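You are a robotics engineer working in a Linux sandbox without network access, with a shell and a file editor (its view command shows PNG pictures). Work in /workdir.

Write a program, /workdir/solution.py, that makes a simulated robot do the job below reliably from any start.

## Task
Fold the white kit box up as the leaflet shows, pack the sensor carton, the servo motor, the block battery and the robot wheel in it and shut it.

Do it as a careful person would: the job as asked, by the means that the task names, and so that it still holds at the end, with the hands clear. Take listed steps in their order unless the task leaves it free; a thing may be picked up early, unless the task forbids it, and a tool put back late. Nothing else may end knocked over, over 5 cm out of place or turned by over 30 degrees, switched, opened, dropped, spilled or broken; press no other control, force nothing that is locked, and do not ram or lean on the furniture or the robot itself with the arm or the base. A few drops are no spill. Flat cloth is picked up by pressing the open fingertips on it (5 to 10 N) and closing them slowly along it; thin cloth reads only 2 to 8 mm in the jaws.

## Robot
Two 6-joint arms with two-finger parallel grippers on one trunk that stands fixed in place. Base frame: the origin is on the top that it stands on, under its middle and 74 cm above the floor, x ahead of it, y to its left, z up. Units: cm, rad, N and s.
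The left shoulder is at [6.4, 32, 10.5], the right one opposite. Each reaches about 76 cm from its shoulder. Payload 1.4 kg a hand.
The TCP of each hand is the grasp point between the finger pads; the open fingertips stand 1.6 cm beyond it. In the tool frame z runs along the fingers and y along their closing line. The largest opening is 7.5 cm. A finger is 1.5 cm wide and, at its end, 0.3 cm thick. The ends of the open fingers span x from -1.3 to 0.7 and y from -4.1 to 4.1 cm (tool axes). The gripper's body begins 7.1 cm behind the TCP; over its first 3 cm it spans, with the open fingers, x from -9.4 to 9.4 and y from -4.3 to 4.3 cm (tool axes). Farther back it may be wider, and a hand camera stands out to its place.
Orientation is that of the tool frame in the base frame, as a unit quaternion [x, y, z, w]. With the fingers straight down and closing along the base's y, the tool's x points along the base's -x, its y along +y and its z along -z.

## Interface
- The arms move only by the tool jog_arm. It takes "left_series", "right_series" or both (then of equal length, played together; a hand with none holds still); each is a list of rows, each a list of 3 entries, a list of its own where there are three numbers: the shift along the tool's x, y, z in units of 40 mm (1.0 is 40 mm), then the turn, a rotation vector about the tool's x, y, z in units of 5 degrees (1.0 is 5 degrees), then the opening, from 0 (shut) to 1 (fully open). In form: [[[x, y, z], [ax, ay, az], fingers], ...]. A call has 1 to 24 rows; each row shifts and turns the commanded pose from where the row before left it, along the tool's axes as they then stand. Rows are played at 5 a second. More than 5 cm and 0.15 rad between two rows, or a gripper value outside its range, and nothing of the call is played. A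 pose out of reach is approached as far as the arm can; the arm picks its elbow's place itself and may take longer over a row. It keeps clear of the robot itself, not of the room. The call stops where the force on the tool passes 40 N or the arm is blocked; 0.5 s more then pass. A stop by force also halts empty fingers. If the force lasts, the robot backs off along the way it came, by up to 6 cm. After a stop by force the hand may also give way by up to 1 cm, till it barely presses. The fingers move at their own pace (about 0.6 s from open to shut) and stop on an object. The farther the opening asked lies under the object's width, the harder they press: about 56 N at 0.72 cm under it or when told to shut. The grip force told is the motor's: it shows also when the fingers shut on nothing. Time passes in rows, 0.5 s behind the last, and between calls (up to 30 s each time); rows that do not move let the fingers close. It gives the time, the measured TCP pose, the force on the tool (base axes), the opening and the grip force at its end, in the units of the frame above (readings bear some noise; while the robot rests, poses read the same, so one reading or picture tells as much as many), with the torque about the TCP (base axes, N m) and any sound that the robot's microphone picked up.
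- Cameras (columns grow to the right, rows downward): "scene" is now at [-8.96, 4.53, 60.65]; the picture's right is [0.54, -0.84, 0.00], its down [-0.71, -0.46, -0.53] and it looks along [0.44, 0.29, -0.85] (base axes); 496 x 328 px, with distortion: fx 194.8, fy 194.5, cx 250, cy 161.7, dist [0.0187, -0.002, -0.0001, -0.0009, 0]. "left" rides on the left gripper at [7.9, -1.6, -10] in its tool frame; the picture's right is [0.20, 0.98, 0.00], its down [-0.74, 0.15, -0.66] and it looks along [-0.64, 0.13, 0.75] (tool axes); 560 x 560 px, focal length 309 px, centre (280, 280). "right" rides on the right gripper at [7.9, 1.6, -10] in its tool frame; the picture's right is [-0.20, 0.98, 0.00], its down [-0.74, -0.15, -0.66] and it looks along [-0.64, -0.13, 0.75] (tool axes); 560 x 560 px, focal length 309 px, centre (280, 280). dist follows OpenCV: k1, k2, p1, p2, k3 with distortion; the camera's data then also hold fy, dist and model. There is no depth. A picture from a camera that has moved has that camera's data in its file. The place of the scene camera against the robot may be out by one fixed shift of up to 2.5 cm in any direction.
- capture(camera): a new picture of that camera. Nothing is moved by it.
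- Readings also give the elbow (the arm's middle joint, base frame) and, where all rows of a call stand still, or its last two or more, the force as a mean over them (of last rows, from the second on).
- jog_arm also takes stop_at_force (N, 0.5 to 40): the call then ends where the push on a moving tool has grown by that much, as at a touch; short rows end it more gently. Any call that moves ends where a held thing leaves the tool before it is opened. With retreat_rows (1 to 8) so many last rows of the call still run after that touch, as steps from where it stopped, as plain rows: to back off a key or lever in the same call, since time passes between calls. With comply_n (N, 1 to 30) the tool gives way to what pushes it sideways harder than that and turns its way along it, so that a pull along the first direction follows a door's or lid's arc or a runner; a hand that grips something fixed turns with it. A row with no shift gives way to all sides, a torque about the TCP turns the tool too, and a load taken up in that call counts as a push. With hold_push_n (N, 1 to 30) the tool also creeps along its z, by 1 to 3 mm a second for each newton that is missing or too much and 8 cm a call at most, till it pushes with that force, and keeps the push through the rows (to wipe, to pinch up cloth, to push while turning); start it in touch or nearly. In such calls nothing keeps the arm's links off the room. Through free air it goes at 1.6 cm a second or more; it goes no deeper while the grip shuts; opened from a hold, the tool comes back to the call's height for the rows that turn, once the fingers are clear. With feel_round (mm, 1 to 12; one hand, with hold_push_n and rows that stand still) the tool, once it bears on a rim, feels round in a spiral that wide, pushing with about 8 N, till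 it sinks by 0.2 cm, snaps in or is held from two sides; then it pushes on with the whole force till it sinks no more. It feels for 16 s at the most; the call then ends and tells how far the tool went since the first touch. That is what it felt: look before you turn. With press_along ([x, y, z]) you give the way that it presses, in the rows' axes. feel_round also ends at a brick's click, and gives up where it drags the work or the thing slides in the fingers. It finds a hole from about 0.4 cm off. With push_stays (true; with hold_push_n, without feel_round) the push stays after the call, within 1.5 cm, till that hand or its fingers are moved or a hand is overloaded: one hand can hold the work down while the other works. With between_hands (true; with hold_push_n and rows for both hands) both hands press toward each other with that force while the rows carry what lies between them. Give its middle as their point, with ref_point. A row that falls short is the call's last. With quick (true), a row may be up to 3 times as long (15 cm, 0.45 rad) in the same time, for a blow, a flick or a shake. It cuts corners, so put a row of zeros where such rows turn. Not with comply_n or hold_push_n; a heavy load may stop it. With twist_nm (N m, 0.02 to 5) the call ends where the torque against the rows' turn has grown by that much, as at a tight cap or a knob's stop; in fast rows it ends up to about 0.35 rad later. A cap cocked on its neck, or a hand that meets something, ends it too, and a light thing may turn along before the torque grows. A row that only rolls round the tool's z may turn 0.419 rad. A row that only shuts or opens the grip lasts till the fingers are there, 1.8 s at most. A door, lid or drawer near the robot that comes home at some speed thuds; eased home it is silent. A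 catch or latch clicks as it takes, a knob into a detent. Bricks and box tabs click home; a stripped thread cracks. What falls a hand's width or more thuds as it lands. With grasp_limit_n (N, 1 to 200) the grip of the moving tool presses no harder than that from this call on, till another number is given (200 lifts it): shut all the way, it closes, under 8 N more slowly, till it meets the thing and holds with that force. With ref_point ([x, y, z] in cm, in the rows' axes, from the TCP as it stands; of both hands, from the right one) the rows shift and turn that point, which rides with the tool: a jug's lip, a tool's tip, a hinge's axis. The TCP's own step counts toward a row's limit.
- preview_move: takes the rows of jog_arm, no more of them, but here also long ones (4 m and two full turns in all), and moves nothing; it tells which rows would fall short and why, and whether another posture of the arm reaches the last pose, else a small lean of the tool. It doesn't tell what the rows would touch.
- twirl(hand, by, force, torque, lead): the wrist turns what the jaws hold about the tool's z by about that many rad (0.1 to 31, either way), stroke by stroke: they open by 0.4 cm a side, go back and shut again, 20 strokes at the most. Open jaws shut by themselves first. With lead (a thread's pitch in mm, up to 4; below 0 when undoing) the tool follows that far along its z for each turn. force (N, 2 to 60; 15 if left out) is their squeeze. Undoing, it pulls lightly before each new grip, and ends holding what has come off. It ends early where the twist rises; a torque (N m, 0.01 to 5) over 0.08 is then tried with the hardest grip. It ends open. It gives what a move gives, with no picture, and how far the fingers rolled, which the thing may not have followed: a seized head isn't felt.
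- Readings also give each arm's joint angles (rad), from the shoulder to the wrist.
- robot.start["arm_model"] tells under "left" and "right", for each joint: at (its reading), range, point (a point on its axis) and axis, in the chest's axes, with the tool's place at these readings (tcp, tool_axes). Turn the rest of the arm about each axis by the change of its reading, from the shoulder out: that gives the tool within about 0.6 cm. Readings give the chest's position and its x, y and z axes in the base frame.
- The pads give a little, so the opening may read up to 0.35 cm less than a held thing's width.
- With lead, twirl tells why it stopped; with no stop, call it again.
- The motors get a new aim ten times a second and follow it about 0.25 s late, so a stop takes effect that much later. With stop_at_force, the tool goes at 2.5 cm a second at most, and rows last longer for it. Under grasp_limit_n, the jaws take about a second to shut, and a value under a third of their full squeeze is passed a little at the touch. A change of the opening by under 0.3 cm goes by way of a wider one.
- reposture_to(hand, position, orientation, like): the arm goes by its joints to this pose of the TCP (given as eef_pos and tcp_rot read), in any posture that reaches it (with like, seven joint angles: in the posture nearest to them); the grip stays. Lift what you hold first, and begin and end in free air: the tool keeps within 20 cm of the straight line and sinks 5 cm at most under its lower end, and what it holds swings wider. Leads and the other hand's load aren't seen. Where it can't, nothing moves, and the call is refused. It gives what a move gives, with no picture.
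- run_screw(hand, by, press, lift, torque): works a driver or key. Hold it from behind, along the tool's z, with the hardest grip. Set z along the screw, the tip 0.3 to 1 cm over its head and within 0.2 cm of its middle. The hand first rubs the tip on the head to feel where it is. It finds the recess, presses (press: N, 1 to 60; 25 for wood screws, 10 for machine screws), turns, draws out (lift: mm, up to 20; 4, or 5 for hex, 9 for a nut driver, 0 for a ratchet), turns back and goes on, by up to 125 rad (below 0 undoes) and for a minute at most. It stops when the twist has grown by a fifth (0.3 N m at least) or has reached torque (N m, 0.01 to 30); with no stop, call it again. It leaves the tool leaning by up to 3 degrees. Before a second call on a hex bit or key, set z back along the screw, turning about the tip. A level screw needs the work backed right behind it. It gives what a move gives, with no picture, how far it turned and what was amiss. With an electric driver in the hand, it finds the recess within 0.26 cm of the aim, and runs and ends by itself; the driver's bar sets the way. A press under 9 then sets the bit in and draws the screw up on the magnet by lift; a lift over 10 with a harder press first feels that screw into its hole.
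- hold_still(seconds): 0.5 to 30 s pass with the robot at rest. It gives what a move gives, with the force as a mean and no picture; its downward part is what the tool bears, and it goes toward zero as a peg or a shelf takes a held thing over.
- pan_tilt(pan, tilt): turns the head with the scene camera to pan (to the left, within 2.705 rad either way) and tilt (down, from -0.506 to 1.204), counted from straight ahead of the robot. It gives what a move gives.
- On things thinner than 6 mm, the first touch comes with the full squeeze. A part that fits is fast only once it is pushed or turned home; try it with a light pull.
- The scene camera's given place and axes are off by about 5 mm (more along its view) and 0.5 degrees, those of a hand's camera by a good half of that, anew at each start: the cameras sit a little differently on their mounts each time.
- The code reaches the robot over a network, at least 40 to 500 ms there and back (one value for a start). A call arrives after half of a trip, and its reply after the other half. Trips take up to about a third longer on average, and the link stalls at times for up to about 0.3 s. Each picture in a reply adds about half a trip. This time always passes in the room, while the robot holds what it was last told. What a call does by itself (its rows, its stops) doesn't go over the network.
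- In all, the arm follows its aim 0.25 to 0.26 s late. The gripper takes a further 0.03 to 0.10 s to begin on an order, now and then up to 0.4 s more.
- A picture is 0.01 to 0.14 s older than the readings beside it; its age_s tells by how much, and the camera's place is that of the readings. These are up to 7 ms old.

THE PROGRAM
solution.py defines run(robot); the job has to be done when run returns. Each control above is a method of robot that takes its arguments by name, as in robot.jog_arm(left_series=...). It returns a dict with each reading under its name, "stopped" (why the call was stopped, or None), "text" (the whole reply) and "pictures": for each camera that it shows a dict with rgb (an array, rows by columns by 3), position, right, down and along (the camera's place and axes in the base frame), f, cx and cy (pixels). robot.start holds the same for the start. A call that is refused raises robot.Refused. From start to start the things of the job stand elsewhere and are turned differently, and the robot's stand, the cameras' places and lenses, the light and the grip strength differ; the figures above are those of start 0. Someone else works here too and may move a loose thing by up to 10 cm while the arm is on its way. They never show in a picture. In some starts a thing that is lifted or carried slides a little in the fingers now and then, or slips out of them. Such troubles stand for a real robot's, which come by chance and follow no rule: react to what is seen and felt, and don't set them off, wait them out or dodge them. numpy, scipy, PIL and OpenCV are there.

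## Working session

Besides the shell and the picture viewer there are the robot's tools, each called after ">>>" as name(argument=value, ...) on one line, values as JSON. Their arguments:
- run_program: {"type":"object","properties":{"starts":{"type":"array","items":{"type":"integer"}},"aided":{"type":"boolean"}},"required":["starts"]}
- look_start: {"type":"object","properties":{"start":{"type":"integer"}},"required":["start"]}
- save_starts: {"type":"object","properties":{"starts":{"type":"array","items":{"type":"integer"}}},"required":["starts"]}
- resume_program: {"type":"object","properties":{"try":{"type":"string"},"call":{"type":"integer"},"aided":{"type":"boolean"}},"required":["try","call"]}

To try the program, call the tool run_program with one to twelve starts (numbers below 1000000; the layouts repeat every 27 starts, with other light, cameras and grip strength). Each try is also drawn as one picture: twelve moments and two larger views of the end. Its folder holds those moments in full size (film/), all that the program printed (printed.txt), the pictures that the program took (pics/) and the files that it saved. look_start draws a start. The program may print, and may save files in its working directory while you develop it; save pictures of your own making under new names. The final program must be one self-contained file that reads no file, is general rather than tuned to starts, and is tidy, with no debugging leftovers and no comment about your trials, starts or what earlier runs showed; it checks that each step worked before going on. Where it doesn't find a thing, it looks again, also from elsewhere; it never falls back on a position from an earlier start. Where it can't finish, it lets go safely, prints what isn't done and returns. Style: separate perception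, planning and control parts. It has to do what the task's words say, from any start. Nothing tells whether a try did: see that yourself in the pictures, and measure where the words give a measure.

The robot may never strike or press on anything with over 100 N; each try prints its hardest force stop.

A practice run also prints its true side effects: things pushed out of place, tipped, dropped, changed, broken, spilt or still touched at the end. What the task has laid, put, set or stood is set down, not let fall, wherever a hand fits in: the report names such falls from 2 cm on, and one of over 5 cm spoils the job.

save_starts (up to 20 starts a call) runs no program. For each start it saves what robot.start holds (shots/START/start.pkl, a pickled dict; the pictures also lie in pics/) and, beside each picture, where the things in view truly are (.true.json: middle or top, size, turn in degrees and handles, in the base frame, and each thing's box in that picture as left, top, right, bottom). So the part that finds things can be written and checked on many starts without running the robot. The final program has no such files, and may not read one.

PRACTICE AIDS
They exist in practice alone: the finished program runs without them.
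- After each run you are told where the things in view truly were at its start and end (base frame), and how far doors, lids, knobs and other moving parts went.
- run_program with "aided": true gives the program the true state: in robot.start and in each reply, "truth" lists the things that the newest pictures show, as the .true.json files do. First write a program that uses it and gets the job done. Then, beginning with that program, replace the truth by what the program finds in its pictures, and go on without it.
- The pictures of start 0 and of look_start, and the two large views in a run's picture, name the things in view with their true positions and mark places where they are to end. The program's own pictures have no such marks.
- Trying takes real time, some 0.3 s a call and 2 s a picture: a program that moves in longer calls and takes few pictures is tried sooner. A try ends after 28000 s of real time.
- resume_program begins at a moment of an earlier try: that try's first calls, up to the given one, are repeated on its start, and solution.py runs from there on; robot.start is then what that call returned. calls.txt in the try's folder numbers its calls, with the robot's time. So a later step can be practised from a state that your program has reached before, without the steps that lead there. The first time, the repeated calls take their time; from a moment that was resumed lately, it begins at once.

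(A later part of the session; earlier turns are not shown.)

View /workdir/view/a.png

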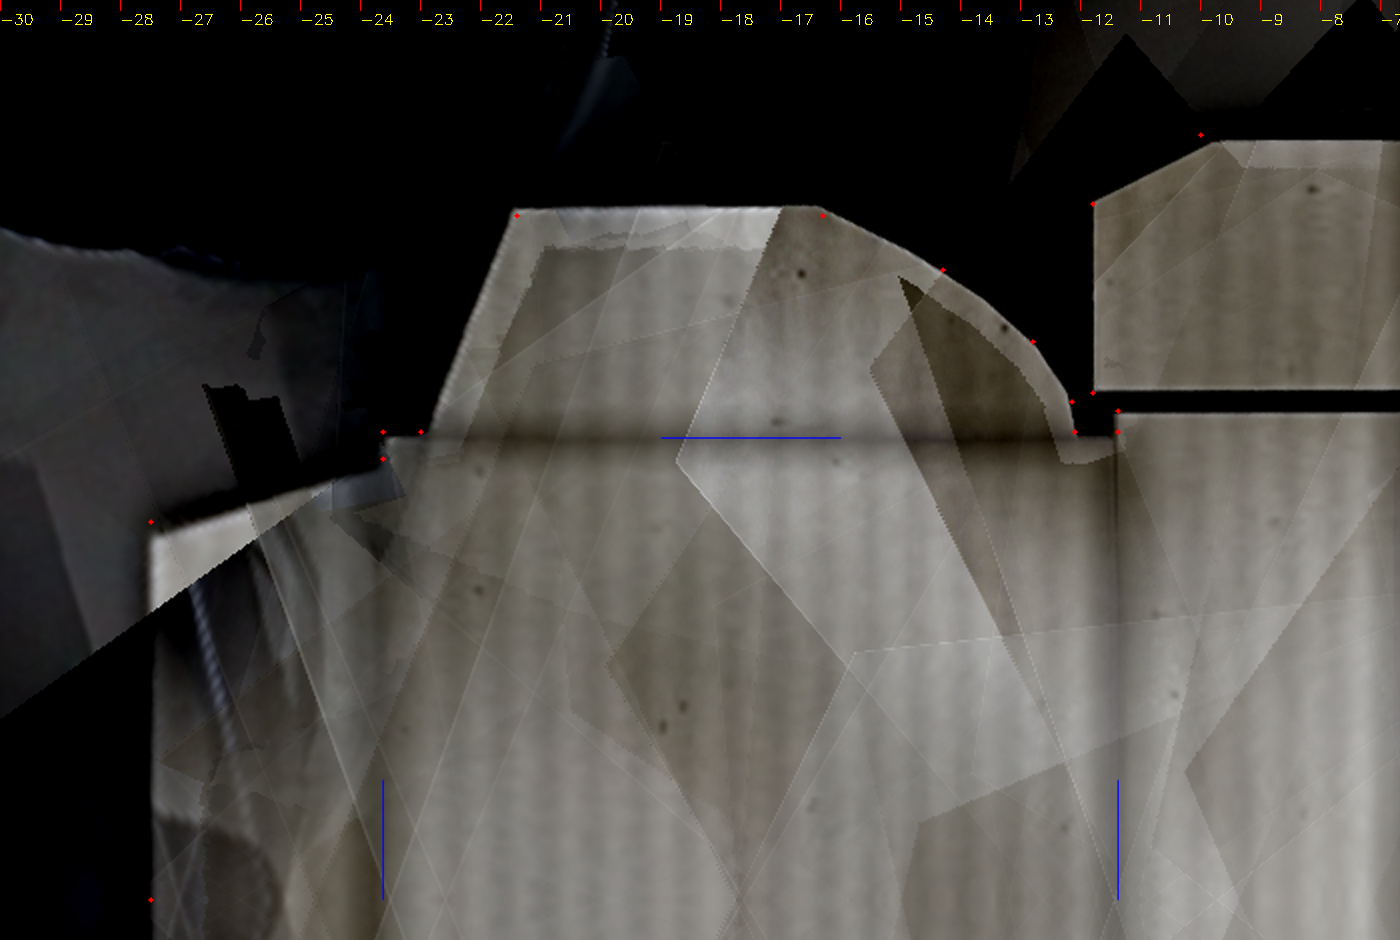

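View /workdir/view/b.png

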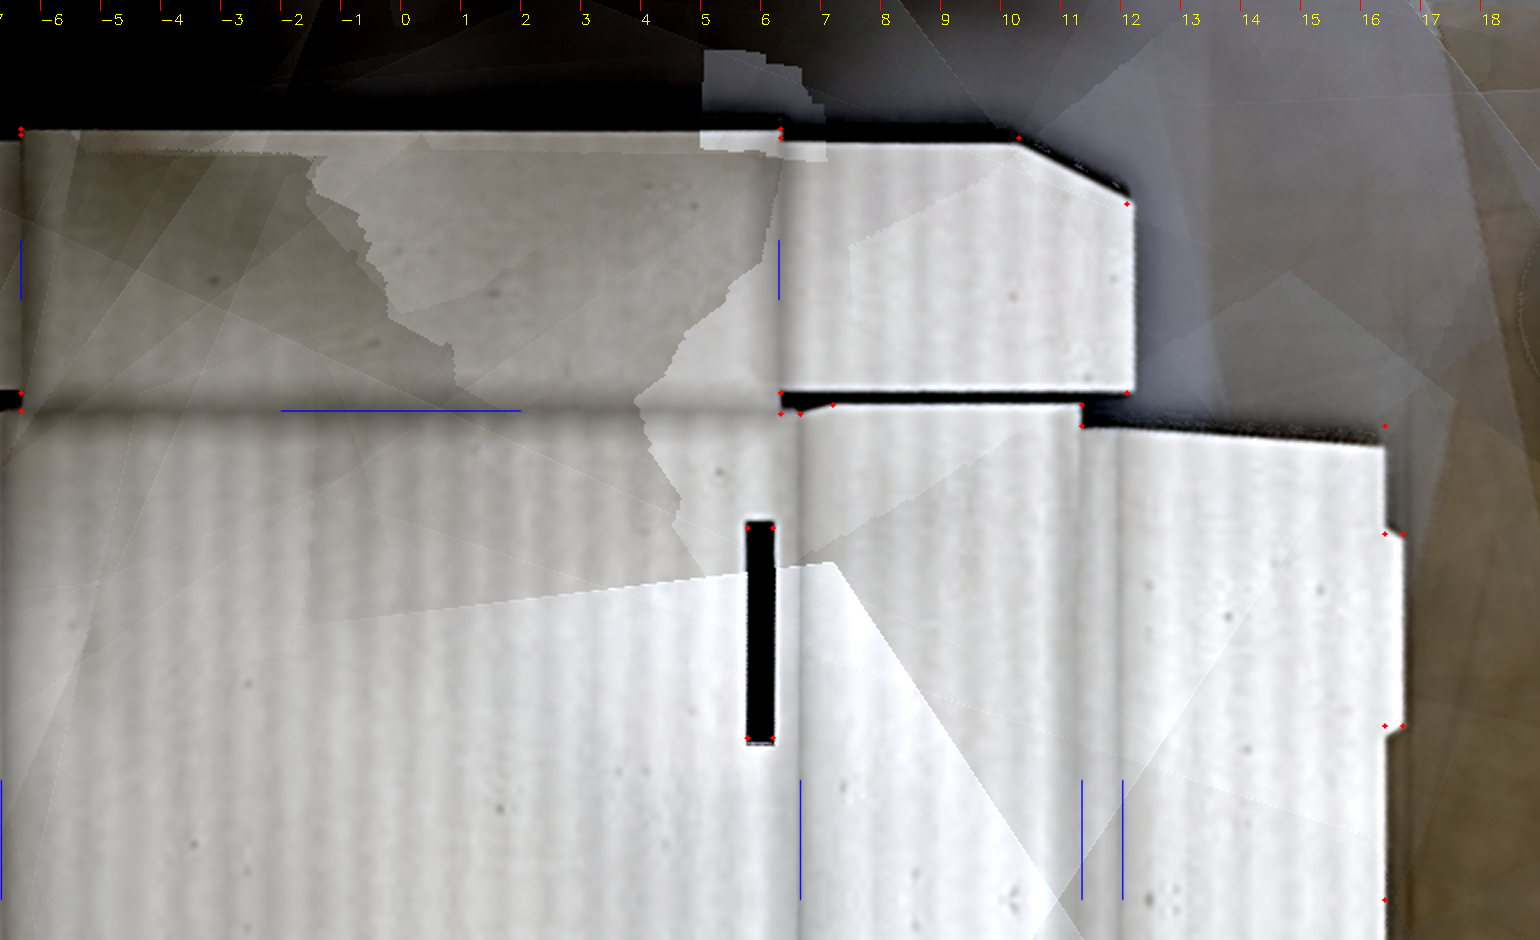

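```bash
cd /workdir; python3 - <<'E'
import re
s=open('tools/ba.py').read()
s=re.sub(r'HALF=.*\n','HALF=np.array([(16.4,0),(16.4,2.75),(16.72,2.9),(16.72,6.05),(16.4,6.2),(16.4,7.55),(11.35,7.88),(11.35,8.27),(7.2,8.27),(6.66,8.15),(6.33,8.15),(6.33,8.47),(12.24,8.47),(12.24,11.62),(10.25,12.64),(6.33,12.64),(6.33,12.84),(-6.33,12.84),(-6.33,12.65),(-9.78,12.65),(-11.78,11.62),(-11.78,8.48),(-6.33,8.48),(-6.33,8.14),(-11.38,8.14),(-11.38,7.72),(-12.1,7.72),(-12.2,8.45),(-12.75,9.25),(-13.6,10.0),(-14.8,10.8),(-16.35,11.55),(-21.45,11.53),(-22.85,7.72),(-23.63,7.72),(-23.63,7.17),(-27.48,6.08),(-27.48,0)])\n',s,1)
s=re.sub(r'SLOT=.*\n','SLOT=np.array([(5.76,2.58),(5.76,6.32),(6.24,6.32),(6.24,2.58),(5.76,2.58)])\n',s,1)
s=s.replace("def fit(pic,C,c,P,T,verbose=False):","def fit(pic,C,c,P,T,coarse=True):").replace("for dz in (-2,-1,0,1,2):","for dz in (-2,-1,0,1,2) if coarse else ():").replace("    cands=[]\n","    cands=[] if coarse else [(0,C,c)]\n").replace("(14,10,7,5,4,3,3,2)","(14,10,7,5,4,3,3,2) if coarse else (4,3,2,2)")
open('tools/ba.py','w').write(s)
E
cat > /tmp/c.py <<'E'
exec(open('/workdir/tools/ba.py').read())
F=pickle.load(open('/tmp/fits.pkl','rb')); P,T,I=samples(segs())
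for f in F:
    sc,f['C'],f['c'],f['M'],f['nn'],f['idx'],f['e'],nok=fit(f['pic'],f['C'],f['c'],P,T,False); f['ok']=sc/nok
print(np.mean([f['ok'] for f in F]),np.mean([np.median(abs(f['e'])) for f in F]))
pickle.dump(F,open('/workdir/tools/fits.pkl','wb'))
for f in F:
    h=f['h']; p=f['pic']; q=qread(f['r'],h); pr,Rr=read_pose(f['r'],h)
    C=Rot.from_matrix(np.c_[p['right'],p['down'],p['along']]).as_matrix()
    Cm=Rr.T@C; cm=Rr.T@(p['position']-pr)
    Rt=f['B']@f['C']@Cm.T; pt=f['o']+f['B']@f['c']-Rt@cm
    qt=ik(h,pt,Rt)[0]; q=ik(h,pr,Rr)[0]
    print(f['d'][9:],h[0],np.degrees(q).round(0),np.degrees(qt-q).round(1),(pt-pr).round(2),cm.round(2) if f is F[0] or f is F[20] else '')
E
python3 /tmp/c.py
```

```text
0.9868020006093586 0.179410140462469
6 l [ 23.  12. 108.  51.  44.  16.] [-0.6  3.2 -2.2  3.2  2.1  2.5] [ 0.4   0.47 -0.92] [  7.74  -1.64 -10.08]
6 l [ 37.  18.  92.  62.  52. -51.] [-0.6  2.7 -2.5  3.3  2.7  3.1] [ 0.3   0.96 -0.78] 
6 l [ 41.  -4. 121.  35.  52. -56.] [-1.1  3.  -1.6  2.9  2.   2.2] [ 0.5   1.   -1.33] 
6 l [ 36.  17. 109.  31.  50.  19.] [-0.7  2.7 -2.3  4.2  2.   1.9] [ 0.34  0.69 -1.09] 
6 l [ 56.  -2. 117.  32.  71. -53.] [-1.5  2.2 -0.7  2.4  1.7  1.9] [ 0.77  1.32 -1.43] 
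6 l [54. 24. 79. 71. 78. 67.] [-0.7  1.7 -0.9  2.9  2.6  2.8] [ 0.6   1.03 -1.  ] 
6 l [40. 18. 83. 77. 45. -7.] [-0.2  2.3 -1.7  3.   3.2  3.1] [ 0.27  0.61 -0.79] 
6 l [ 32. -27. 122.  67.  43.  94.] [-0.8  2.1  0.4  2.1  1.9  1.7] [ 0.49  0.35 -1.46] 
6 l [ 41.   9.  78.  72.  62. -49.] [-0.5  2.2 -1.4  2.5  2.6  3.2] [ 0.33  0.87 -1.  ] 
6 r [ 73.  -1. 117.  58. 129.   0.] [ 0.2 -0.2  1.  -0.8 -2.2  1. ] [-0.64  0.13 -0.77] 
6 r [ 59. -24. 126.  58.  93. -46.] [ 0.9 -1.3  1.4 -1.7 -2.1  0.9] [-0.75  0.64 -0.29] 
6 r [ -2.   8. 119.  58.  47.  42.] [-1.  -1.7  1.9 -2.  -2.1 -0.4] [ 0.   -0.06  0.36] 
6 r [-17.   3. 129.  66.  45.  67.] [-1.8 -0.3  1.5 -1.5 -2.6 -2.3] [ 0.09 -0.28  0.14] 
6 r [ 35.  -7. 119.  52.  82. -11.] [-0.3 -1.5  1.8 -1.9 -2.1  0.4] [-0.31  0.38 -0.05] 
6 r [ 40.  -2. 109.  68.  76. -90.] [-0.2 -2.   2.8 -3.  -3.   0.7] [-0.53  0.58 -0.28] 
6 r [ 19. -24. 118.  69.  72.  64.] [ 0.1 -1.9  1.3 -1.1 -1.6  0.5] [-0.42  0.33  0.29] 
6 r [ 43. -16. 110.  73.  84. -35.] [-0.  -1.6  1.7 -2.  -2.4  0.6] [-0.44  0.59 -0.18] 
6 r [ 31. -18. 110.  82.  81. -68.] [ 0.7 -2.3  2.  -2.1 -2.4  1.4] [-0.56  0.81 -0.21] 
12 l [ 24.  -0. 122.  39.  46.  27.] [-1.2  3.7 -2.1  2.6  0.6  1. ] [ 0.67  0.43 -0.92] 
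12 l [52. 16. 95. 42. 68. -4.] [-1.6  2.6 -1.8  2.9  0.3  1.1] [ 0.72  0.88 -1.07] 
12 l [ 53.   8. 114.  27.  69.  60.] [-2.1  2.2 -0.6  2.6  0.1  0.6] [ 0.92  1.07 -1.42] [ 7.82 -1.75 -9.97]
12 l [ 41.  18. 104.  32.  51.  14.] [-1.1  3.1 -2.8  3.9  0.4  0.9] [ 0.61  0.55 -0.98] 
12 l [ 46. -12. 135.  16.  63.  76.] [-2.5  2.9 -0.7  2.5 -0.7  0.2] [ 0.93  0.86 -1.46] 
12 l [ 48.   5. 112.  31.  72.  89.] [-2.2  2.4 -1.1  3.  -0.4  0.6] [ 0.97  1.09 -1.43] 
12 l [ 38.   5.  84.  71.  53. -96.] [-0.2  1.9 -0.8  2.   0.5  2.4] [-0.11  0.42 -1.11] 
12 l [ 60. -20.  99.  68.  78. -21.] [-2.1  1.3  0.8  1.1 -0.2  0.8] [ 0.55  0.65 -1.18] 
12 l [ 30.  -3. 107.  58.  48.   4.] [-0.8  3.  -1.5  2.3  0.8  1.3] [ 0.45  0.3  -0.76] 
12 r [ 25.  15. 100.  79.  58. -63.] [ 0.4  0.5  0.  -1.3  0.2 -1. ] [ 0.4   0.33 -0.44] 
12 r [ 55.   8. 107.  79. 122.  78.] [-0.7  0.4  0.2 -0.7  0.3 -2. ] [ 0.34 -0.26 -0.21] 
12 r [ 11.   9. 105.  79.  68.  27.] [ 0.3  0.7  0.1 -0.9  0.1 -1.6] [ 0.2   0.01 -0.44] 
12 r [ -9.  12. 118.  61.  45.  13.] [ 0.4  1.1 -0.1 -1.3 -0.5 -1.8] [ 0.28  0.1  -0.53] 
12 r [ 49. -23. 128.  60.  88. -62.] [ 0.6  1.1  0.  -0.7  0.5 -1.2] [ 0.24  0.31 -0.29] 
12 r [ 24. -12. 123.  59.  90.  82.] [-0.   0.7  0.1 -0.3  0.1 -1.8] [-0.03 -0.1  -0.34] 
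12 r [ 76. -28. 116.  81.  99. -67.] [ 2.1  0.7  1.  -0.9  1.5  0.6] [-0.14  0.37 -0.46] 
12 r [ 48. -11. 104.  81.  90. -60.] [ 0.6  0.9  0.  -0.5  0.4 -1.4] [ 0.24  0.41 -0.3 ] 
12 r [ 35. -11. 103.  82.  80. -10.] [ 0.3  0.2  0.7 -1.   0.3 -1.8] [ 0.28  0.04 -0.4 ] 
20 l [ -5. -12. 126.  70.  45. -86.] [-0.7 -4.6  3.4 -2.7  1.6 -2.2] [-0.25  0.63 -0.33] 
20 l [ -2.  -7. 132.  51.  58.  80.] [ 1.  -5.4  3.5 -3.5  2.4  0.3] [-0.52  0.06 -0.01] 
20 l [ 43.  -2. 118.  52. 102.  63.] [ 3.7 -3.5  3.  -3.6  2.5  2.8] [-0.61 -1.12  0.44] 
20 l [ 78.  31.  96.  81. 136. -14.] [ 3.1 -0.9  0.9 -2.5 -0.4  2.8] [-1.48 -1.12 -0.5 ] 
20 l [ -4.   2. 113.  77.  45. -54.] [-0.1 -4.6  4.5 -4.3  1.7 -1.7] [-0.45  0.47 -0.76] 
20 l [ 42. -14. 122.  57.  86. -35.] [ 2.7 -4.1  2.8 -3.6  1.6  1.4] [-0.28 -0.73  0.42] 
20 l [  1. -25. 117.  79.  66.  87.] [ 2.3 -4.8  1.8 -2.6  2.7  1.1] [-0.48 -0.06  0.2 ] 
20 l [  6. -21. 114.  77.  69.  94.] [ 1.8 -4.5  2.  -2.8  2.4  0.9] [-0.35 -0.02  0.34] 
20 l [ 21. -19. 111.  77.  71.  44.] [ 2.9 -4.9  2.8 -3.7  2.5  2.2] [-0.41 -0.31  0.06] 
20 r [ 42.  14. 114.  23.  58.  68.] [-0.5  1.9 -2.2  3.3  1.5 -1.9] [ 0.57 -0.48 -0.86] 
20 r [ 47.  -0. 129.  13.  60. -87.] [-0.9  2.4 -2.   2.8  0.7 -2.3] [ 0.71 -0.43 -0.92] 
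20 r [ 75.  11. 105.  33. 113. -21.] [-1.1  0.7 -0.2  1.2  0.6 -2.7] [ 0.89 -0.79 -0.32] 
20 r [ 67.   2. 111.  34.  96. -37.] [-0.9  1.2 -0.8  1.8  0.5 -2.5] [ 0.7  -0.66 -0.48] 
20 r [ 51.   4. 118.  13.  70.  29.] [-0.5  1.5 -1.3  2.4  0.9 -2. ] [ 0.51 -0.52 -0.93] 
20 r [ 39.  11. 129.  -3.  59.  90.] [-0.3  1.9 -2.3  3.5  1.  -1.7] [ 0.54 -0.16 -0.96] 
20 r [ 64. -26. 105.  67.  94. -17.] [-1.5  0.6  0.4  0.8  0.5 -2.6] [ 0.7  -0.69 -0.55] 
20 r [ 55. -12. 100.  62.  77. -94.] [-0.7  1.6 -1.1  2.4  1.  -2.3] [ 0.47 -0.51 -0.56] 
20 r [ 34.   3.  85.  80.  46. -21.] [-0.1  1.6 -1.5  2.3  1.7 -1.6] [ 0.27 -0.42 -0.46] <stdin>:3: DeprecationWarning: 'count' is passed as positional argument
<stdin>:4: DeprecationWarning: 'count' is passed as positional argument
```

```bash
cd /workdir; cat > /tmp/d.py <<'E'
exec(open('/workdir/tools/ba.py').read())
F=pickle.load(open('/workdir/tools/fits.pkl','rb'))
G={}
def gtau(h,q):
    def U(q):
        p,R,(sh,el,j4,w)=fk(h,q,True); return 9.81*(0.8*(sh[2]+el[2])/2+0.7*(el[2]+j4[2])/2+0.4*w[2]+0.9*(p+R@[-4,0,-10])[2])/100
    return np.array([(U(q+1e-5*e)-U(q))/1e-5 for e in np.eye(6)])
for f in F:
    h=f['h']; p=f['pic']; pr,Rr=read_pose(f['r'],h)
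    C=Rot.from_matrix(np.c_[p['right'],p['down'],p['along']]).as_matrix()
    Cm=Rr.T@C; cm=Rr.T@(p['position']-pr)
    Rt=f['B']@f['C']@Cm.T; pt=f['o']+f['B']@f['c']-Rt@cm
    q=ik(h,pr,Rr)[0]; e=np.r_[pt-pr,Rot.from_matrix(Rt@Rr.T).as_rotvec()]
    G.setdefault((f['d'],h),[]).append((q,pr,Rr,e,gtau(h,q)))
def sk(v): return np.array([[0,-v[2],v[1]],[v[2],0,-v[0]],[-v[1],v[0],0]])
def cols(h,q,p,R,t,model):
    J=jac(h,q); A=[];s=[]
    if 'j' in model: A.append(J); s+=[.02]*6
    if 't' in model: A.append(np.r_[np.c_[R,-sk(R@[0,0,16])@R],np.c_[0*R,R]]); s+=[.3]*3+[.04]*3
    if 'b' in model: A.append(np.r_[np.c_[np.eye(3),-sk(p-[6,30*SIDE[h],0])],np.c_[0*R,np.eye(3)]]); s+=[.3]*3+[.01]*3
    if 'y' in model: A.append(np.r_[np.c_[np.eye(3)[:,:2],np.cross([0,0,1],p-[25,0,0])],np.c_[np.zeros((3,2)),[0,0,1]]]); s+=[.1,.1,.006]
    if 'g' in model: A.append(J*t); s+=[.003]*3+[.02]*3
    if 's' in model: A.append(J*np.tanh(t/.03)); s+=[.004]*6
    if 'k' in model: A.append(J*(q-[0.7,0,1.9,.9,1.3,0])); s+=[.005]*6
    return np.hstack(A)*s
W=np.array([10,10,10,300,300,300.])
for model in ('jy','ty','jty','jtb','jtyg','jtys','jtygs','jtbgs','jtbgsk'):
    E=[];X=[]
    for (d,h),D in G.items():
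        A=np.array([cols(h,q,p,R,t,model)*W[:,None] for q,p,R,e,t in D]); b=np.array([x[3]*W for x in D])
        for i in range(len(D)):
            k=np.arange(len(D))!=i; a=np.vstack(A[k]); x=np.linalg.solve(a.T@a+np.eye(a.shape[1]),a.T@b[k].ravel())
            E.append((b[i]-A[i]@x)/W)
        X.append(x)
    E=np.array(E); print(model,np.sqrt((E[:,:3]**2).mean(0)).round(3),np.degrees(np.sqrt((E[:,3:]**2).mean(0))),np.abs(E[:,:3]).max())
    if model in('jtyg',): print(np.array(X).round(1))
E
python3 /tmp/d.py
```

```text
jy [0.23 0.18 0.16] [0.36 0.29 0.28] 0.7820595464729786
ty [0.35 0.34 0.37] [2.46 1.77 0.87] 1.7668476617559201
jty [0.16 0.12 0.16] [0.27 0.3  0.25] 0.6369796853808911
jtb [0.11 0.1  0.11] [0.21 0.25 0.24] 0.3043632453487553
jtyg [0.13 0.11 0.12] [0.26 0.25 0.23] 0.3745425892552506
[[-0.6  0.7 -0.6  2.   2.2  0.7 -0.3 -0.2  0.9 -0.1  0.1 -1.2  2.5 -1.4 -2.7  0.   0.1 -0.9 -0.5  0.3  0.2]
 [-0.7 -0.9  0.8 -1.6 -2.6 -0.1 -0.1  0.4 -0.1  0.2 -0.1 -0.5 -1.5 -0.5 -2.3  0.  -0.7 -0.3 -0.5 -0.2 -0.1]
 [-1.2  0.5  0.3  1.7  0.5  0.5 -1.4 -0.2  1.5 -0.1 -0.  -0.8  2.  -0.1 -3.1  0.  -0.1  0.2 -0.5 -0.   0.1]
 [ 0.   0.6 -0.1 -0.2  0.1 -0.4 -0.8 -0.3  0.8  0.1  0.1 -0.6 -0.1  0.3 -0.4  0.   0.4 -0.1 -0.7  0.9 -0.2]
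 [ 1.7 -2.4  1.6 -4.4  1.2 -0.1  0.9 -0.  -1.8  0.  -0.2  0.1 -3.2  1.2  3.9  0.  -1.3 -0.4 -0.6 -1.5 -0.3]
 [-0.5  0.9 -0.6  1.7  1.1 -0.3  0.3 -0.2  0.7  0.  -0.1 -0.4  1.7  0.7  2.1  0.   0.1  0.3 -0.6 -0.4  0.2]]
jtys [0.14 0.12 0.15] [0.25 0.24 0.25] 0.514519933872864
jtygs [0.13 0.11 0.12] [0.27 0.26 0.24] 0.3694210742548917
jtbgs [0.11 0.1  0.1 ] [0.22 0.24 0.22] 0.30452613221333547
jtbgsk [0.11 0.09 0.1 ] [0.24 0.23 0.23] 0.2629663255058361
```

```bash
cd /workdir; for g in osmesa egl; do MUJOCO_GL=$g python3 -c "
import mujoco
m=mujoco.MjModel.from_xml_string('<mujoco><worldbody><light pos=\"0 0 1\"/><geom size=\".1\"/></worldbody></mujoco>'); d=mujoco.MjData(m); r=mujoco.Renderer(m,100,100); mujoco.mj_forward(m,d); r.update_scene(d); print('$g',r.render().mean())" 2>&1 | tail -1; done
cat > /tmp/e.py <<'E'
exec(open('/workdir/tools/rect.py').read())
for d in ('012_start6','012_start12','012_start20'):
    L=loadd(d); prev={h:ik(h,*read_pose(L[0][2],h))[0] for h in HANDS}; out={h:[] for h in HANDS}
    for cmd,k,r in replay(L):
        for h in HANDS:
            if h+'_series' in k and len(k[h+'_series'])<24:
                qc=ik(h,*cmd[h])[0]; q=ik(h,*read_pose(r,h))[0]; out[h].append(np.r_[qc-prev[h],qc-q]); prev[h]=qc
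    for h in HANDS:
        A=np.array(out[h]); s=np.sign(A[:,:6])*(abs(A[:,:6])>.1); e=np.degrees(A[:,6:])
        X=np.array([np.linalg.lstsq(np.c_[s[:,j],np.ones(len(s))],e[:,j])[0] for j in range(6)])
        print(d,h,'fric deg',X[:,0],'bias',X[:,1],'res',(e-s*X[:,0]-X[:,1]).std(0))
L=loadd('012_start6'); print(L[1][2]['text']); print([ (len(list(k.values())[0]),r['time']) for n,k,r in L[1:12] if n=='jog_arm'])
E
python3 /tmp/e.py
```

```text
AttributeError: 'NoneType' object has no attribute 'glGetError'
AttributeError: 'NoneType' object has no attribute 'eglQueryString'
012_start6 left fric deg [0.1  0.67 0.44 0.65 0.58 0.49] bias [-0.02 -0.04  0.06 -0.21 -0.12  0.  ] res [0.16 0.19 0.31 0.23 0.23 0.2 ]
012_start6 right fric deg [0.22 0.62 0.62 0.53 0.47 0.37] bias [ 0.13 -0.21  0.03  0.11 -0.15  0.11] res [0.21 0.3  0.25 0.34 0.24 0.21]
012_start12 left fric deg [0.36 0.65 0.56 0.42 0.57 0.45] bias [ 0.05 -0.12  0.05  0.01  0.11 -0.21] res [0.16 0.27 0.17 0.39 0.26 0.16]
012_start12 right fric deg [0.3  0.5  0.5  0.58 0.61 0.45] bias [ 0.07 -0.07  0.06 -0.31  0.04  0.12] res [0.11 0.27 0.24 0.35 0.22 0.25]
012_start20 left fric deg [0.28 0.41 0.32 0.5  0.48 0.38] bias [ 0.04  0.45 -0.33 -0.24  0.14 -0.02] res [0.27 0.16 0.36 0.54 0.31 0.43]
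012_start20 right fric deg [0.24 0.66 0.66 0.51 0.59 0.33] bias [ 0.03  0.08 -0.19  0.09  0.06  0.05] res [0.11 0.46 0.42 0.33 0.23 0.15]
time: 6.3
left_eef_pos: [28.86, 6.34, 10.72]
left_tcp_rot: [0.09, 0.915, -0.388, -0.063]
left_ft_force: [4.0, 0.5, 0.9]
left_wrist_torque: [0.08, 0.03, 0.02]
left_gripper_width: 7.53
left_gripper_force: 0.1
left_joint angles: [0.407, 0.211, 0.0, 1.88, 0.897, 0.775, 0.274]
left_elbow: [12.99, 26.94, 36.39]
right_eef_pos: [39.76, -29.52, 12.17]
right_tcp_rot: [0.0, 1.0, 0.004, -0.012]
right_ft_force: [-0.1, -0.3, 0.4]
right_wrist_torque: [0.0, 0.01, -0.01]
right_gripper_width: 7.49
right_gripper_force: 0.0
right_joint angles: [0.009, 0.454, 0.0, 1.283, 1.428, 1.564, 0.009]
right_elbow: [19.54, -29.61, 34.34]
left joints allow a turn about the tool's z of: [2.443, -1.745]
chest position: [0.0, -0.0, 10.5]
chest axes: [[1.0, 0.0, 0.0], [0.0, 1.0, 0.0], [0.0, 0.0, 1.0]]
head pan, tilt: [0.201, 1.059]
[(8, 6.3), (10, 9.1), (4, 10.6), (11, 13.4), (12, 16.6), (17, 20.7)]
```

```bash
cd /workdir; mkdir -p mim; cat > mim/sim.py <<'E'
"""Local stand-in for the robot, for designing motions."""
import mujoco, numpy as np, cv2
from scipy.spatial import ConvexHull
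exec(open('/workdir/dev/kin.py').read())
def mirror(p): return p+[(u,-v) for u,v in p[::-1]]
def flip(p): return [(u,-v) for u,v in p]
PAN={'bottom':(None,None,None,mirror([(6.66,8.15),(-6.66,8.15)]),0)}
for nm,s in (('right',1),('left',-1)):
    f=(lambda p:p) if s>0 else flip
    PAN[nm+' side']=('bottom',(0,8.15*s),(s,0),f([(6.33,8.15),(6.33,12.84),(-6.33,12.84),(-6.33,8.15)]),12.7)
    PAN[nm+' front ear']=(nm+' side',(6.33,10*s),(0,-1),f([(6.33,8.47),(12.24,8.47),(12.24,11.62),(10.25,12.64),(6.33,12.64)]),4.2)
    PAN[nm+' back ear']=(nm+' side',(-6.33,10*s),(0,1),f([(-6.33,12.65),(-9.78,12.65),(-11.78,11.62),(-11.78,8.48),(-6.33,8.48)]),4.2)
    PAN[nm+' lid wing']=('lid',(-17,7.72*s),(s,0),f([(-12.1,7.72),(-12.2,8.45),(-12.75,9.25),(-13.6,10.0),(-14.8,10.8),(-16.35,11.55),(-21.45,11.53),(-22.85,7.72)]),10.7)
PAN['front wall']=('bottom',(6.66,0),(0,-1),mirror([(11.35,8.27),(7.2,8.27),(6.66,8.15)]),16.3)
PAN['wall top']=('front wall',(11.35,0),(0,-1),mirror([(12.03,7.85),(11.35,7.88)]),15.7)
PAN['inner wall']=('wall top',(12.03,0),(0,-1),mirror([(16.4,7.55),(12.03,7.85)]),15.7)
PAN['back wall']=('bottom',(-6.66,0),(0,1),mirror([(-6.66,8.14),(-11.38,8.14)]),16.3)
PAN['lid']=('back wall',(-11.38,0),(0,1),mirror([(-11.38,7.72),(-23.63,7.72)]),15.4)
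PAN['lid flap']=('lid',(-23.63,0),(0,1),mirror([(-23.63,7.17),(-27.48,6.08)]),14.3)
ITEMS={'sensor carton':((5.4,3.6,1.8),.02,'1 .5 .1 1'),'servo motor':((5.4,4.1,2.0),.055,'.1 .2 .9 1'),'block battery':((4.6,2.6,1.7),.045,'.8 .1 .1 1'),'robot wheel':((4.8,4.8,1.8),.02,'.9 .8 .1 1')}
FSEC=[(1.6,-.5,0,.22),(-1.45,-3.8,.0,.62),(-3.3,-6.3,.1,1.45),(-4.4,-9.2,.2,1.9),(-5.2,-9.4,.3,2.4),(-7.1,-9.4,.4,2.7)]
S_=lambda v:' '.join('%.6g'%x for x in np.ravel(v))
def Q_(R): return S_(np.roll(Rot.from_matrix(R).as_quat(),1))
class Refused(Exception): pass
class Sim:
    Refused=Refused
    def __init__(s,box=(24,-14,90),items=None,seed=0,mu_f=1.0,mu_t=.6,mu_c=.4,kc=.0134,keep=.5,fric=1.,err=0.,catch=False,angles=None,obst=''):
        s.rng=rng=np.random.default_rng(seed); s.keep=keep; s.catch=catch; meshes=[]; act=[]; eq=[]
        def mesh(n,V): meshes.append(f'<mesh name="{n}" vertex="{S_(np.array(V)/100)}"/>'); return n
        def panel(n,org):
            par,piv,ax,poly,L=PAN[n]; o=np.array([*(piv or (0,0)),0.])
            g=f'<geom name="{n}" class="card" type="mesh" mesh="{mesh(n,[(u-o[0],v-o[1],z) for u,v in poly for z in (-.15,.15)])}"/>'
            if n=='inner wall':
                for k in (1,-1): g+=f'<geom name="tab{k}" class="card" type="box" size=".0016 .016 .0015" pos="{(16.56-12.03)/100} {k*.0447} 0" contype="0" conaffinity="4"/>'
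            kids=''.join(panel(k,o) for k in PAN if PAN[k][0]==n)
            if par is None: return f'<body name="{n}" pos="{box[0]/100} {box[1]/100} .0015" quat="{Q_(rz(np.radians(box[2]-90)))}"><freejoint name="box"/>{g}{kids}</body>'
            return f'<body name="{n}" pos="{S_((o-org)/100)}"><joint name="{n}" axis="{ax[0]} {ax[1]} 0" stiffness="{kc*L}" damping="{1.5e-4*L}" armature="2e-5" frictionloss="{2e-4*L}" range="-1.6 3.1"/>{g}{kids}</body>'
        def arm(h):
            k=-SIDE[h]; kp=[80,80,80,11,11,11]; kd=[5,5,5,1.5,1.5,1.5]; fr=np.array([.45,.85,.85,.11,.11,.09])*fric*rng.uniform(.8,1.2,6)
            J=lambda i,ax:f'<joint name="{h}{i}" axis="{ax}" damping="{kd[i]}" armature="{.03 if i<3 else .003}" frictionloss="{fr[i]}" solreffriction=".004 1" solimpfriction=".999 .9999 .001"/>'
            for i in range(6): act.append(f'<position name="{h}{i}" joint="{h}{i}" kp="{kp[i]}"/>')
            fing=''
            for y in (1,-1):
                gs=''.join(f'<geom name="{h} finger{y} {i}" class="fing" type="mesh" mesh="{mesh(f"{h}f{y}{i}",[(x,y*t,z) for z,xb,y0,y1 in (a,b) for x in (.7,xb) for t in (y0,y1)])}"/>' for i,(a,b) in enumerate(zip(FSEC,FSEC[1:])))
                fing+=f'<body name="{h}f{y}" gravcomp="1"><inertial pos="0 0 -.04" mass=".06" diaginertia="1e-4 1e-4 1e-4"/><joint name="{h}g{y}" type="slide" axis="0 {y} 0" damping="150" armature="1" range="0 .0378"/>{gs}</body>'
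            eq.append(f'<joint joint1="{h}g1" joint2="{h}g-1" solref=".004 1" solimp=".99 .999 .001"/>')
            act.append(f'<position name="{h}g" joint="{h}g1" kp="31000" forcerange="-112 112"/>')
            G=lambda n,t,**a:f'<geom name="{h} {n}" class="arm" type="{t}" '+' '.join(f'{x}="{y}"' for x,y in a.items())+'/>'
            return f'''<body pos=".06 {.3*SIDE[h]} .105" gravcomp="1">{J(0,f'0 0 {k}')}{G('base','cylinder',size='.045 .04',pos='0 0 -.01',mass=.5,contype=0,conaffinity=0)}
            <body pos=".02 0 0" gravcomp="1">{J(1,'0 1 0')}{G('upper','capsule',size=.033,fromto='0 0 0 0 0 .264',mass=1.2)}
            <body pos="0 0 .264" quat="{Q_(ry(-np.pi/2))}" gravcomp="1">{J(2,'0 1 0')}{G('fore','capsule',size=.03,fromto='.03 0 .06 .245 0 .06',mass=.9)}
            <body pos=".245 0 .06" gravcomp="1">{J(3,'0 1 0')}{G('w4','capsule',size=.032,fromto='0 0 0 .074 0 0',mass=.4)}
            <body pos=".074 0 0" quat="{Q_(rz(k*np.pi/2))}" gravcomp="1">{J(4,f'0 0 {-k}')}{J(5,f'{k} 0 0')}
            <inertial pos=".05 0 0" mass=".8" diaginertia="1e-3 1e-3 1e-3"/>
            <body name="{h}tcp" pos="{S_(TOOL0@TCP_OFF/100)}" quat="{Q_(TOOL0)}" gravcomp="1">
            {G('motor','cylinder',size='.036 .035',pos='-.044 0 -.12',mass=.01)}{G('rail','box',size='.05 .043 .008',pos='-.044 0 -.08',mass=.01)}
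            {G('cam','box',size='.015 .018 .016',pos=f'.085 {.016*k} -.107',mass=.01)}{G('stalk','capsule',size=.008,fromto=f'-.01 0 -.125 .08 {.016*k} -.12',mass=.01)}
            {fing}</body></body></body></body></body></body>'''
        its=''
        for n,(x,y,a) in (items or {}).items():
            sz,m,c=ITEMS[n]; g=f'type="cylinder" size=".024 .009"' if 'wheel' in n else f'type="box" size="{S_(np.array(sz)/200)}"'
            its+=f'<body name="{n}" pos="{x/100} {y/100} {sz[2]/200+.003}" quat="{Q_(rz(np.radians(a)))}"><freejoint/><geom name="{n}" {g} mass="{m}" rgba="{c}" friction=".5"/></body>'
        bodies=panel('bottom',None)+arm('left')+arm('right')+its
        for n in ('front wall','wall top','inner wall','back wall','lid'): eq.append(f'<joint name="{n}" joint1="{n}" polycoef="1.5708 0 0 0 0" active="false" solref=".01 1"/>')
        xml=f'''<mujoco><compiler angle="radian"/><option timestep=".002" integrator="implicitfast" cone="elliptic" impratio="10"/>
        <default><geom solref=".004 1" solimp=".99 .999 .0005"/><default class="card"><geom density="200" friction="{mu_c}" rgba=".95 .93 .85 1"/></default>
        <default class="fing"><geom friction="{mu_f} .005" condim="4" rgba=".3 .3 .35 1" contype="5"/></default><default class="arm"><geom rgba=".45 .5 .6 1"/></default></default>
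        <asset>{''.join(meshes)}</asset><worldbody><geom name="table" type="plane" size="1 1 1" friction="{mu_t}"/><geom name="mast" type="capsule" size=".03" fromto="-.01 0 .05 -.01 0 .6" rgba=".3 .3 .5 1" friction=".5"/>{obst}{bodies}</worldbody>
        <contact><exclude body1="leftf1" body2="leftf-1"/><exclude body1="rightf1" body2="rightf-1"/></contact><equality>{''.join(eq)}</equality><actuator>{''.join(act)}</actuator></mujoco>'''
        s.m=m=mujoco.MjModel.from_xml_string(xml); s.d=d=mujoco.MjData(m)
        s.qa={h:m.joint(h+'0').qposadr[0] for h in SIDE}; s.ua={h:m.actuator(h+'0').id for h in SIDE}
        s.hn=[n for n in PAN if n!='bottom']; s.ha=np.array([m.joint(n).qposadr[0] for n in s.hn]); s.hi=np.zeros(len(s.hn)); s.lo=s.hi.copy()
        for n,a in (angles or {}).items():
            i=s.hn.index(n); d.qpos[s.ha[i]]=np.radians(a); s.hi[i]=np.radians(a)/keep; m.qpos_spring[s.ha[i]]=np.radians(a)
        s.off={h:rng.normal(0,err,6)*[1,1,1,2,2,2] for h in SIDE}; s.cmd={}; s.gt={}; s.gaim={}; s.sounds=[]; s.frames=[]; s.hits={}; s.maxf=0
        for h in SIDE:
            q=np.array([0,.2,1.4,1.45,1.57,0]); d.qpos[s.qa[h]:s.qa[h]+8]=[*q,.0375,.0375]; d.ctrl[s.ua[h]:s.ua[h]+7]=[*q,.0375]; s.cmd[h]=fk(h,q-s.off[h]); s.gt[h]=s.gaim[h]=.0375
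        s.items=list(items or {}); s.step(10); s.start=s.read()
    def angles(s): return dict(zip(s.hn,np.degrees(s.d.qpos[s.ha])))
    def step(s,n):
        m,d=s.m,s.d
        for _ in range(n):
            for h in SIDE:
                s.gaim[h]+=np.clip(s.gt[h]-s.gaim[h],-.00125,.00125); d.ctrl[s.ua[h]+6]=s.gaim[h]
            mujoco.mj_step(m,d,10); a=d.qpos[s.ha]; s.hi=np.maximum(s.hi,a); s.lo=np.minimum(s.lo,a); m.qpos_spring[s.ha]=s.keep*(s.hi+s.lo)
            A=s.angles(); e=m.equality('front wall').id
            if not d.eq_active[e] and A['front wall']>82 and A['wall top']+A['inner wall']>174 and abs(A['wall top']-90)<30: d.eq_active[e:e+3]=1; s.sounds.append('click')
            if s.catch and not d.eq_active[e+3] and A['back wall']>86 and A['lid']+A['back wall']>177 and A['lid flap']>80: d.eq_active[e+3:e+5]=1; s.sounds.append('click')
        for (a,b),f in s.contacts().items():
            if any(k in a+b for k in ('motor','rail','cam','stalk','fore','upper','w4')) and 'servo' not in a+b or ('left f' in a+b and 'right f' in a+b and a.count('finger')+b.count('finger')==2): s.hits[a,b]=round(max(f,s.hits.get((a,b),0)),1)
    def contacts(s):
        out={}; f=np.zeros(6)
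        for i in range(s.d.ncon):
            c=s.d.contact[i]; mujoco.mj_contactForce(s.m,s.d,i,f); k=(s.m.geom(c.geom1).name,s.m.geom(c.geom2).name); out[k]=out.get(k,0)+f[0]
        return {k:round(float(v),1) for k,v in out.items() if v>.15}
    def q(s,h): return s.d.qpos[s.qa[h]:s.qa[h]+6]-s.off[h]
    def force(s,h): return -np.linalg.solve((jac(h,s.q(h))*np.array([.01]*3+[1]*3)[:,None]).T,s.d.actuator_force[s.ua[h]:s.ua[h]+6]-s.m.dof_damping[s.m.joint(h+'0').dofadr[0]:][:6]*s.d.qvel[s.m.joint(h+'0').dofadr[0]:][:6])[:3]
    def true_box(s): b=s.d.body('bottom'); R=b.xmat.reshape(3,3); return b.xpos*100-R@[0,0,.15],R.copy()
    def true_tool(s,h): b=s.d.body(h+'tcp'); return b.xpos*100,b.xmat.reshape(3,3).copy()
    def read(s,stopped=None):
        r={'time':round(s.d.time,1),'stopped':stopped,'pictures':{},'text':''}
        for h in SIDE:
            p,R=fk(h,s.q(h)); r[h+'_eef_pos']=p; r[h+'_tcp_rot']=Rot.from_matrix(R).as_quat(); r[h+'_joint angles']=np.insert(s.q(h),2,0)
            r[h+'_gripper_width']=round(s.d.qpos[s.qa[h]+6]*200,2); r[h+'_ft_force']=s.force(h).round(1); r[h+'_gripper_force']=abs(s.d.actuator_force[s.ua[h]+6])/2
        if s.sounds: r['sound']=', '.join(s.sounds); s.sounds=[]
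        return r
    def hold_still(s,seconds): s.step(int(seconds*50)); return s.read()
    def jog_arm(s,left_series=None,right_series=None,grasp_limit_n=None):
        ser={h:v for h,v in (('left',left_series),('right',right_series)) if v}; n=len(list(ser.values())[0]); assert 1<=n<=24; s.step(5); extra={}
        for h,v in ser.items():
            for a,b,g in v: assert np.linalg.norm(a)<=1.2501 and np.linalg.norm(b)*np.radians(5)<=.1501 and 0<=g<=1
            if grasp_limit_n: s.m.actuator_forcerange[s.ua[h]+6]=np.array([-2,2])*min(56,grasp_limit_n)
        stop=None
        for i in range(n):
            leg={}
            for h,v in ser.items():
                p,R=s.cmd[h]; a,b,g=v[i]; s.cmd[h]=(p+R@np.array(a)*4,R@Rot.from_rotvec(np.radians(5)*np.array(b)).as_matrix())
                q,mg=ik(h,*s.cmd[h]); s.gt[h]=.0375*g if g>0 else -.002
                if mg<-.01: extra[h+' hand out of reach']=True
                leg[h]=(s.d.ctrl[s.ua[h]:s.ua[h]+6].copy(),np.clip(q,LO,HI)+s.off[h])
            for k in range(1,3):
                for j in range(5):
                    for h,(a,b) in leg.items(): s.d.ctrl[s.ua[h]:s.ua[h]+6]=a+(b-a)*(5*k-4+j)/10
                    s.step(1) if j==4 else s.fast()
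                for h in ser:
                    f=np.linalg.norm(s.force(h)); s.maxf=max(s.maxf,f)
                    if f>40: stop='force'
            if s.film is not None: s.film.append(s.d.qpos.copy())
            if stop: break
        if stop:
            for h in ser: s.cmd[h]=fk(h,s.q(h)); s.d.ctrl[s.ua[h]:s.ua[h]+6]=s.q(h)+s.off[h]
        s.step(25); return {**s.read(stop),**extra}
    film=None
    def fast(s):
        for h in SIDE:
            s.gaim[h]+=np.clip(s.gt[h]-s.gaim[h],-.00125,.00125); s.d.ctrl[s.ua[h]+6]=s.gaim[h]
        mujoco.mj_step(s.m,s.d,10); a=s.d.qpos[s.ha]; s.hi=np.maximum(s.hi,a); s.m.qpos_spring[s.ha]=s.keep*(s.hi+s.lo)
    def hulls(s):
        m=s.m; s.H=[]
        for g in range(m.ngeom):
            t,z=m.geom_type[g],m.geom_size[g]; ring=np.array([(np.cos(a),np.sin(a),0) for a in np.arange(10)*np.pi/5])
            if t==0: continue
            if t==7: k=m.geom_dataid[g]; V=m.mesh_vert[m.mesh_vertadr[k]:][:m.mesh_vertnum[k]].astype(float)
            elif t==6: V=np.array([(a,b,c) for a in(1,-1) for b in(1,-1) for c in(1,-1)])*z
            else: V=np.vstack([ring*z[0]+[0,0,z[1]],ring*z[0]-[0,0,z[1]]]+([np.array([[0,0,1],[0,0,-1]])*(z[0]+z[1])] if t==3 else []))
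            E=ConvexHull(V).equations; E=E[np.unique(E.round(4),axis=0,return_index=True)[1]]; s.H.append((g,V,E))
    def render(s,az,el,at=(0,0,3),span=36,size=(400,300),qpos=None,label=''):
        """Parallel view from azimuth az and elevation el in the box's frame."""
        if not hasattr(s,'H'): s.hulls(); s.d2=mujoco.MjData(s.m)
        d=s.d2; d.qpos[:]=s.d.qpos if qpos is None else qpos; mujoco.mj_kinematics(s.m,d)
        b=d.body('bottom'); B=b.xmat.reshape(3,3); B=rz(np.arctan2(B[1,0],B[0,0])); c=b.xpos*[1,1,0]+B@np.array(at)/100
        C=B@rz(np.radians(az))@ry(-np.radians(el))@np.array([[0,0,-1],[1,0,0],[0,-1,0.]]); W,Hh=size; k=W/span*100
        X,Y=np.meshgrid((np.arange(W)-W/2)/k,(np.arange(Hh)-Hh/2)/k); Z=-(c[2]+X*C[2,0]+Y*C[2,1])/(C[2,2]-1e-6)
        img=np.full((Hh,W,3),(.55,.6,.55)); ids=np.zeros((Hh,W),int)
        if el<1: img[Z<0]=.4; img[Z>=0]=.7; Z=Z*0+9
        for g,V,E in s.H:
            R=C.T@d.geom_xmat[g].reshape(3,3); t=C.T@(d.geom_xpos[g]-c); P=V@R.T+t
            x0,y0=np.clip((P[:,:2].min(0)*k+[W/2,Hh/2]).astype(int),0,size); x1,y1=np.clip((P[:,:2].max(0)*k+[W/2,Hh/2]+2).astype(int),0,size)
            if x1<=x0 or y1<=y0: continue
            N=E[:,:3]@R.T; D=E[:,3]-N@t; w=np.s_[y0:y1,x0:x1]; nz=np.where(abs(N[:,2])<1e-6,1e-6,N[:,2])
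            T=-(X[w][...,None]*N[:,0]+Y[w][...,None]*N[:,1]+D)/nz; near=np.where(nz<0,T,-9); i=near.argmax(-1); zn=near.max(-1)
            ok=(zn<=np.where(nz>0,T,9).min(-1))&(zn<Z[w]); Z[w][ok]=zn[ok]; ids[w][ok]=(s.m.geom_bodyid[g]+1)
            img[w][ok]=(.65+.35*(N@unit([.3,-.6,-.7])))[i[ok]][:,None]*s.m.geom_rgba[g,2::-1]
        e=(ids!=np.roll(ids,1,0))|(ids!=np.roll(ids,1,1)); img[e]*=.3
        img=(img*255).astype(np.uint8); cv2.putText(img,label,(3,12),0,.4,(0,255,255),1); return img
E
cat > /tmp/t.py <<'E'
import sys,time; sys.path[:0]=['/workdir/mim','/workdir/tools']
from sim import *; from mont import mont
s=Sim(angles={'left side':79,'right side':79,'left front ear':85,'left back ear':85}); t=time.time(); r=s.hold_still(5); print(time.time()-t,s.angles(),r, s.true_tool('left')[0])
t=time.time(); mont([s.render(30,35,span=90),s.render(0,0,span=90),s.render(30,35)],'view/a.png',3); print(time.time()-t)
E
python3 /tmp/t.py
```

```text
0.6348259449005127 {'right side': np.float64(78.90600728630997), 'right front ear': np.float64(-0.15551715627570353), 'right back ear': np.float64(-0.13134214052089746), 'right lid wing': np.float64(1.45736387804086e-05), 'left side': np.float64(79.15003722640684), 'left front ear': np.float64(84.99335537853905), 'left back ear': np.float64(84.99438981179581), 'left lid wing': np.float64(0.00012413210147223204), 'front wall': np.float64(4.770734343164958e-05), 'wall top': np.float64(-1.67046079134398e-05), 'inner wall': np.float64(-5.717375254212024e-05), 'back wall': np.float64(6.46091970191722e-05), 'lid': np.float64(-4.629127585732107e-05), 'lid flap': np.float64(2.8628182239423192e-05)} {'time': 5.2, 'stopped': None, 'pictures': {}, 'text': '', 'left_eef_pos': array([35.72595898, 29.98675709, 17.32409776]), 'left_tcp_rot':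 array([ 1.82280474e-05,  9.98951452e-01, -3.97745925e-04,  4.57803167e-02]), 'left_joint angles': array([-3.63930242e-17,  2.00000000e-01,  0.00000000e+00,  1.40000000e+00,
        1.45000000e+00,  1.57000000e+00, -7.11459602e-16]), 'left_gripper_width': np.float64(7.5), 'left_ft_force': array([-0.,  0., -0.]), 'left_gripper_force': np.float64(0.0), 'right_eef_pos': array([ 35.72595898, -29.98675709,  17.32409776]), 'right_tcp_rot': array([-1.82280474e-05,  9.98951452e-01,  3.97745925e-04,  4.57803167e-02]), 'right_joint angles': array([-3.62069436e-17,  2.00000000e-01,  0.00000000e+00,  1.40000000e+00,
        1.45000000e+00,  1.57000000e+00, -7.07943427e-16]), 'right_gripper_width': np.float64(7.5), 'right_ft_force': array([-0., -0., -0.]), 'right_gripper_force': np.float64(0.0)} [35.72595898 29.98675709 17.32409776]
0.3144950866699219
```

View /workdir/view/a.png

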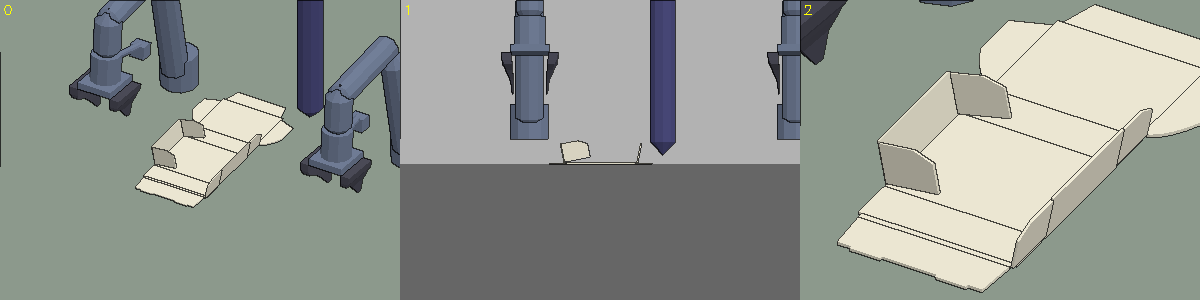

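```bash
cd /workdir; ls runs/011_start20/pics runs/011_start20/film | grep png | tr '\n' ' '; python3 tools/mont.py view/a.png 3 1 $(ls runs/011_start20/pics/*.png | tail -3)
```

```text
00_20s.png 01_20s.png 02_26s.png 03_26s.png 04_32s.png 05_32s.png 06_39s.png 07_39s.png 08_53s.png 09_53s.png 10_53s.png 11_53s.png 035_right.png 042_right.png 
```

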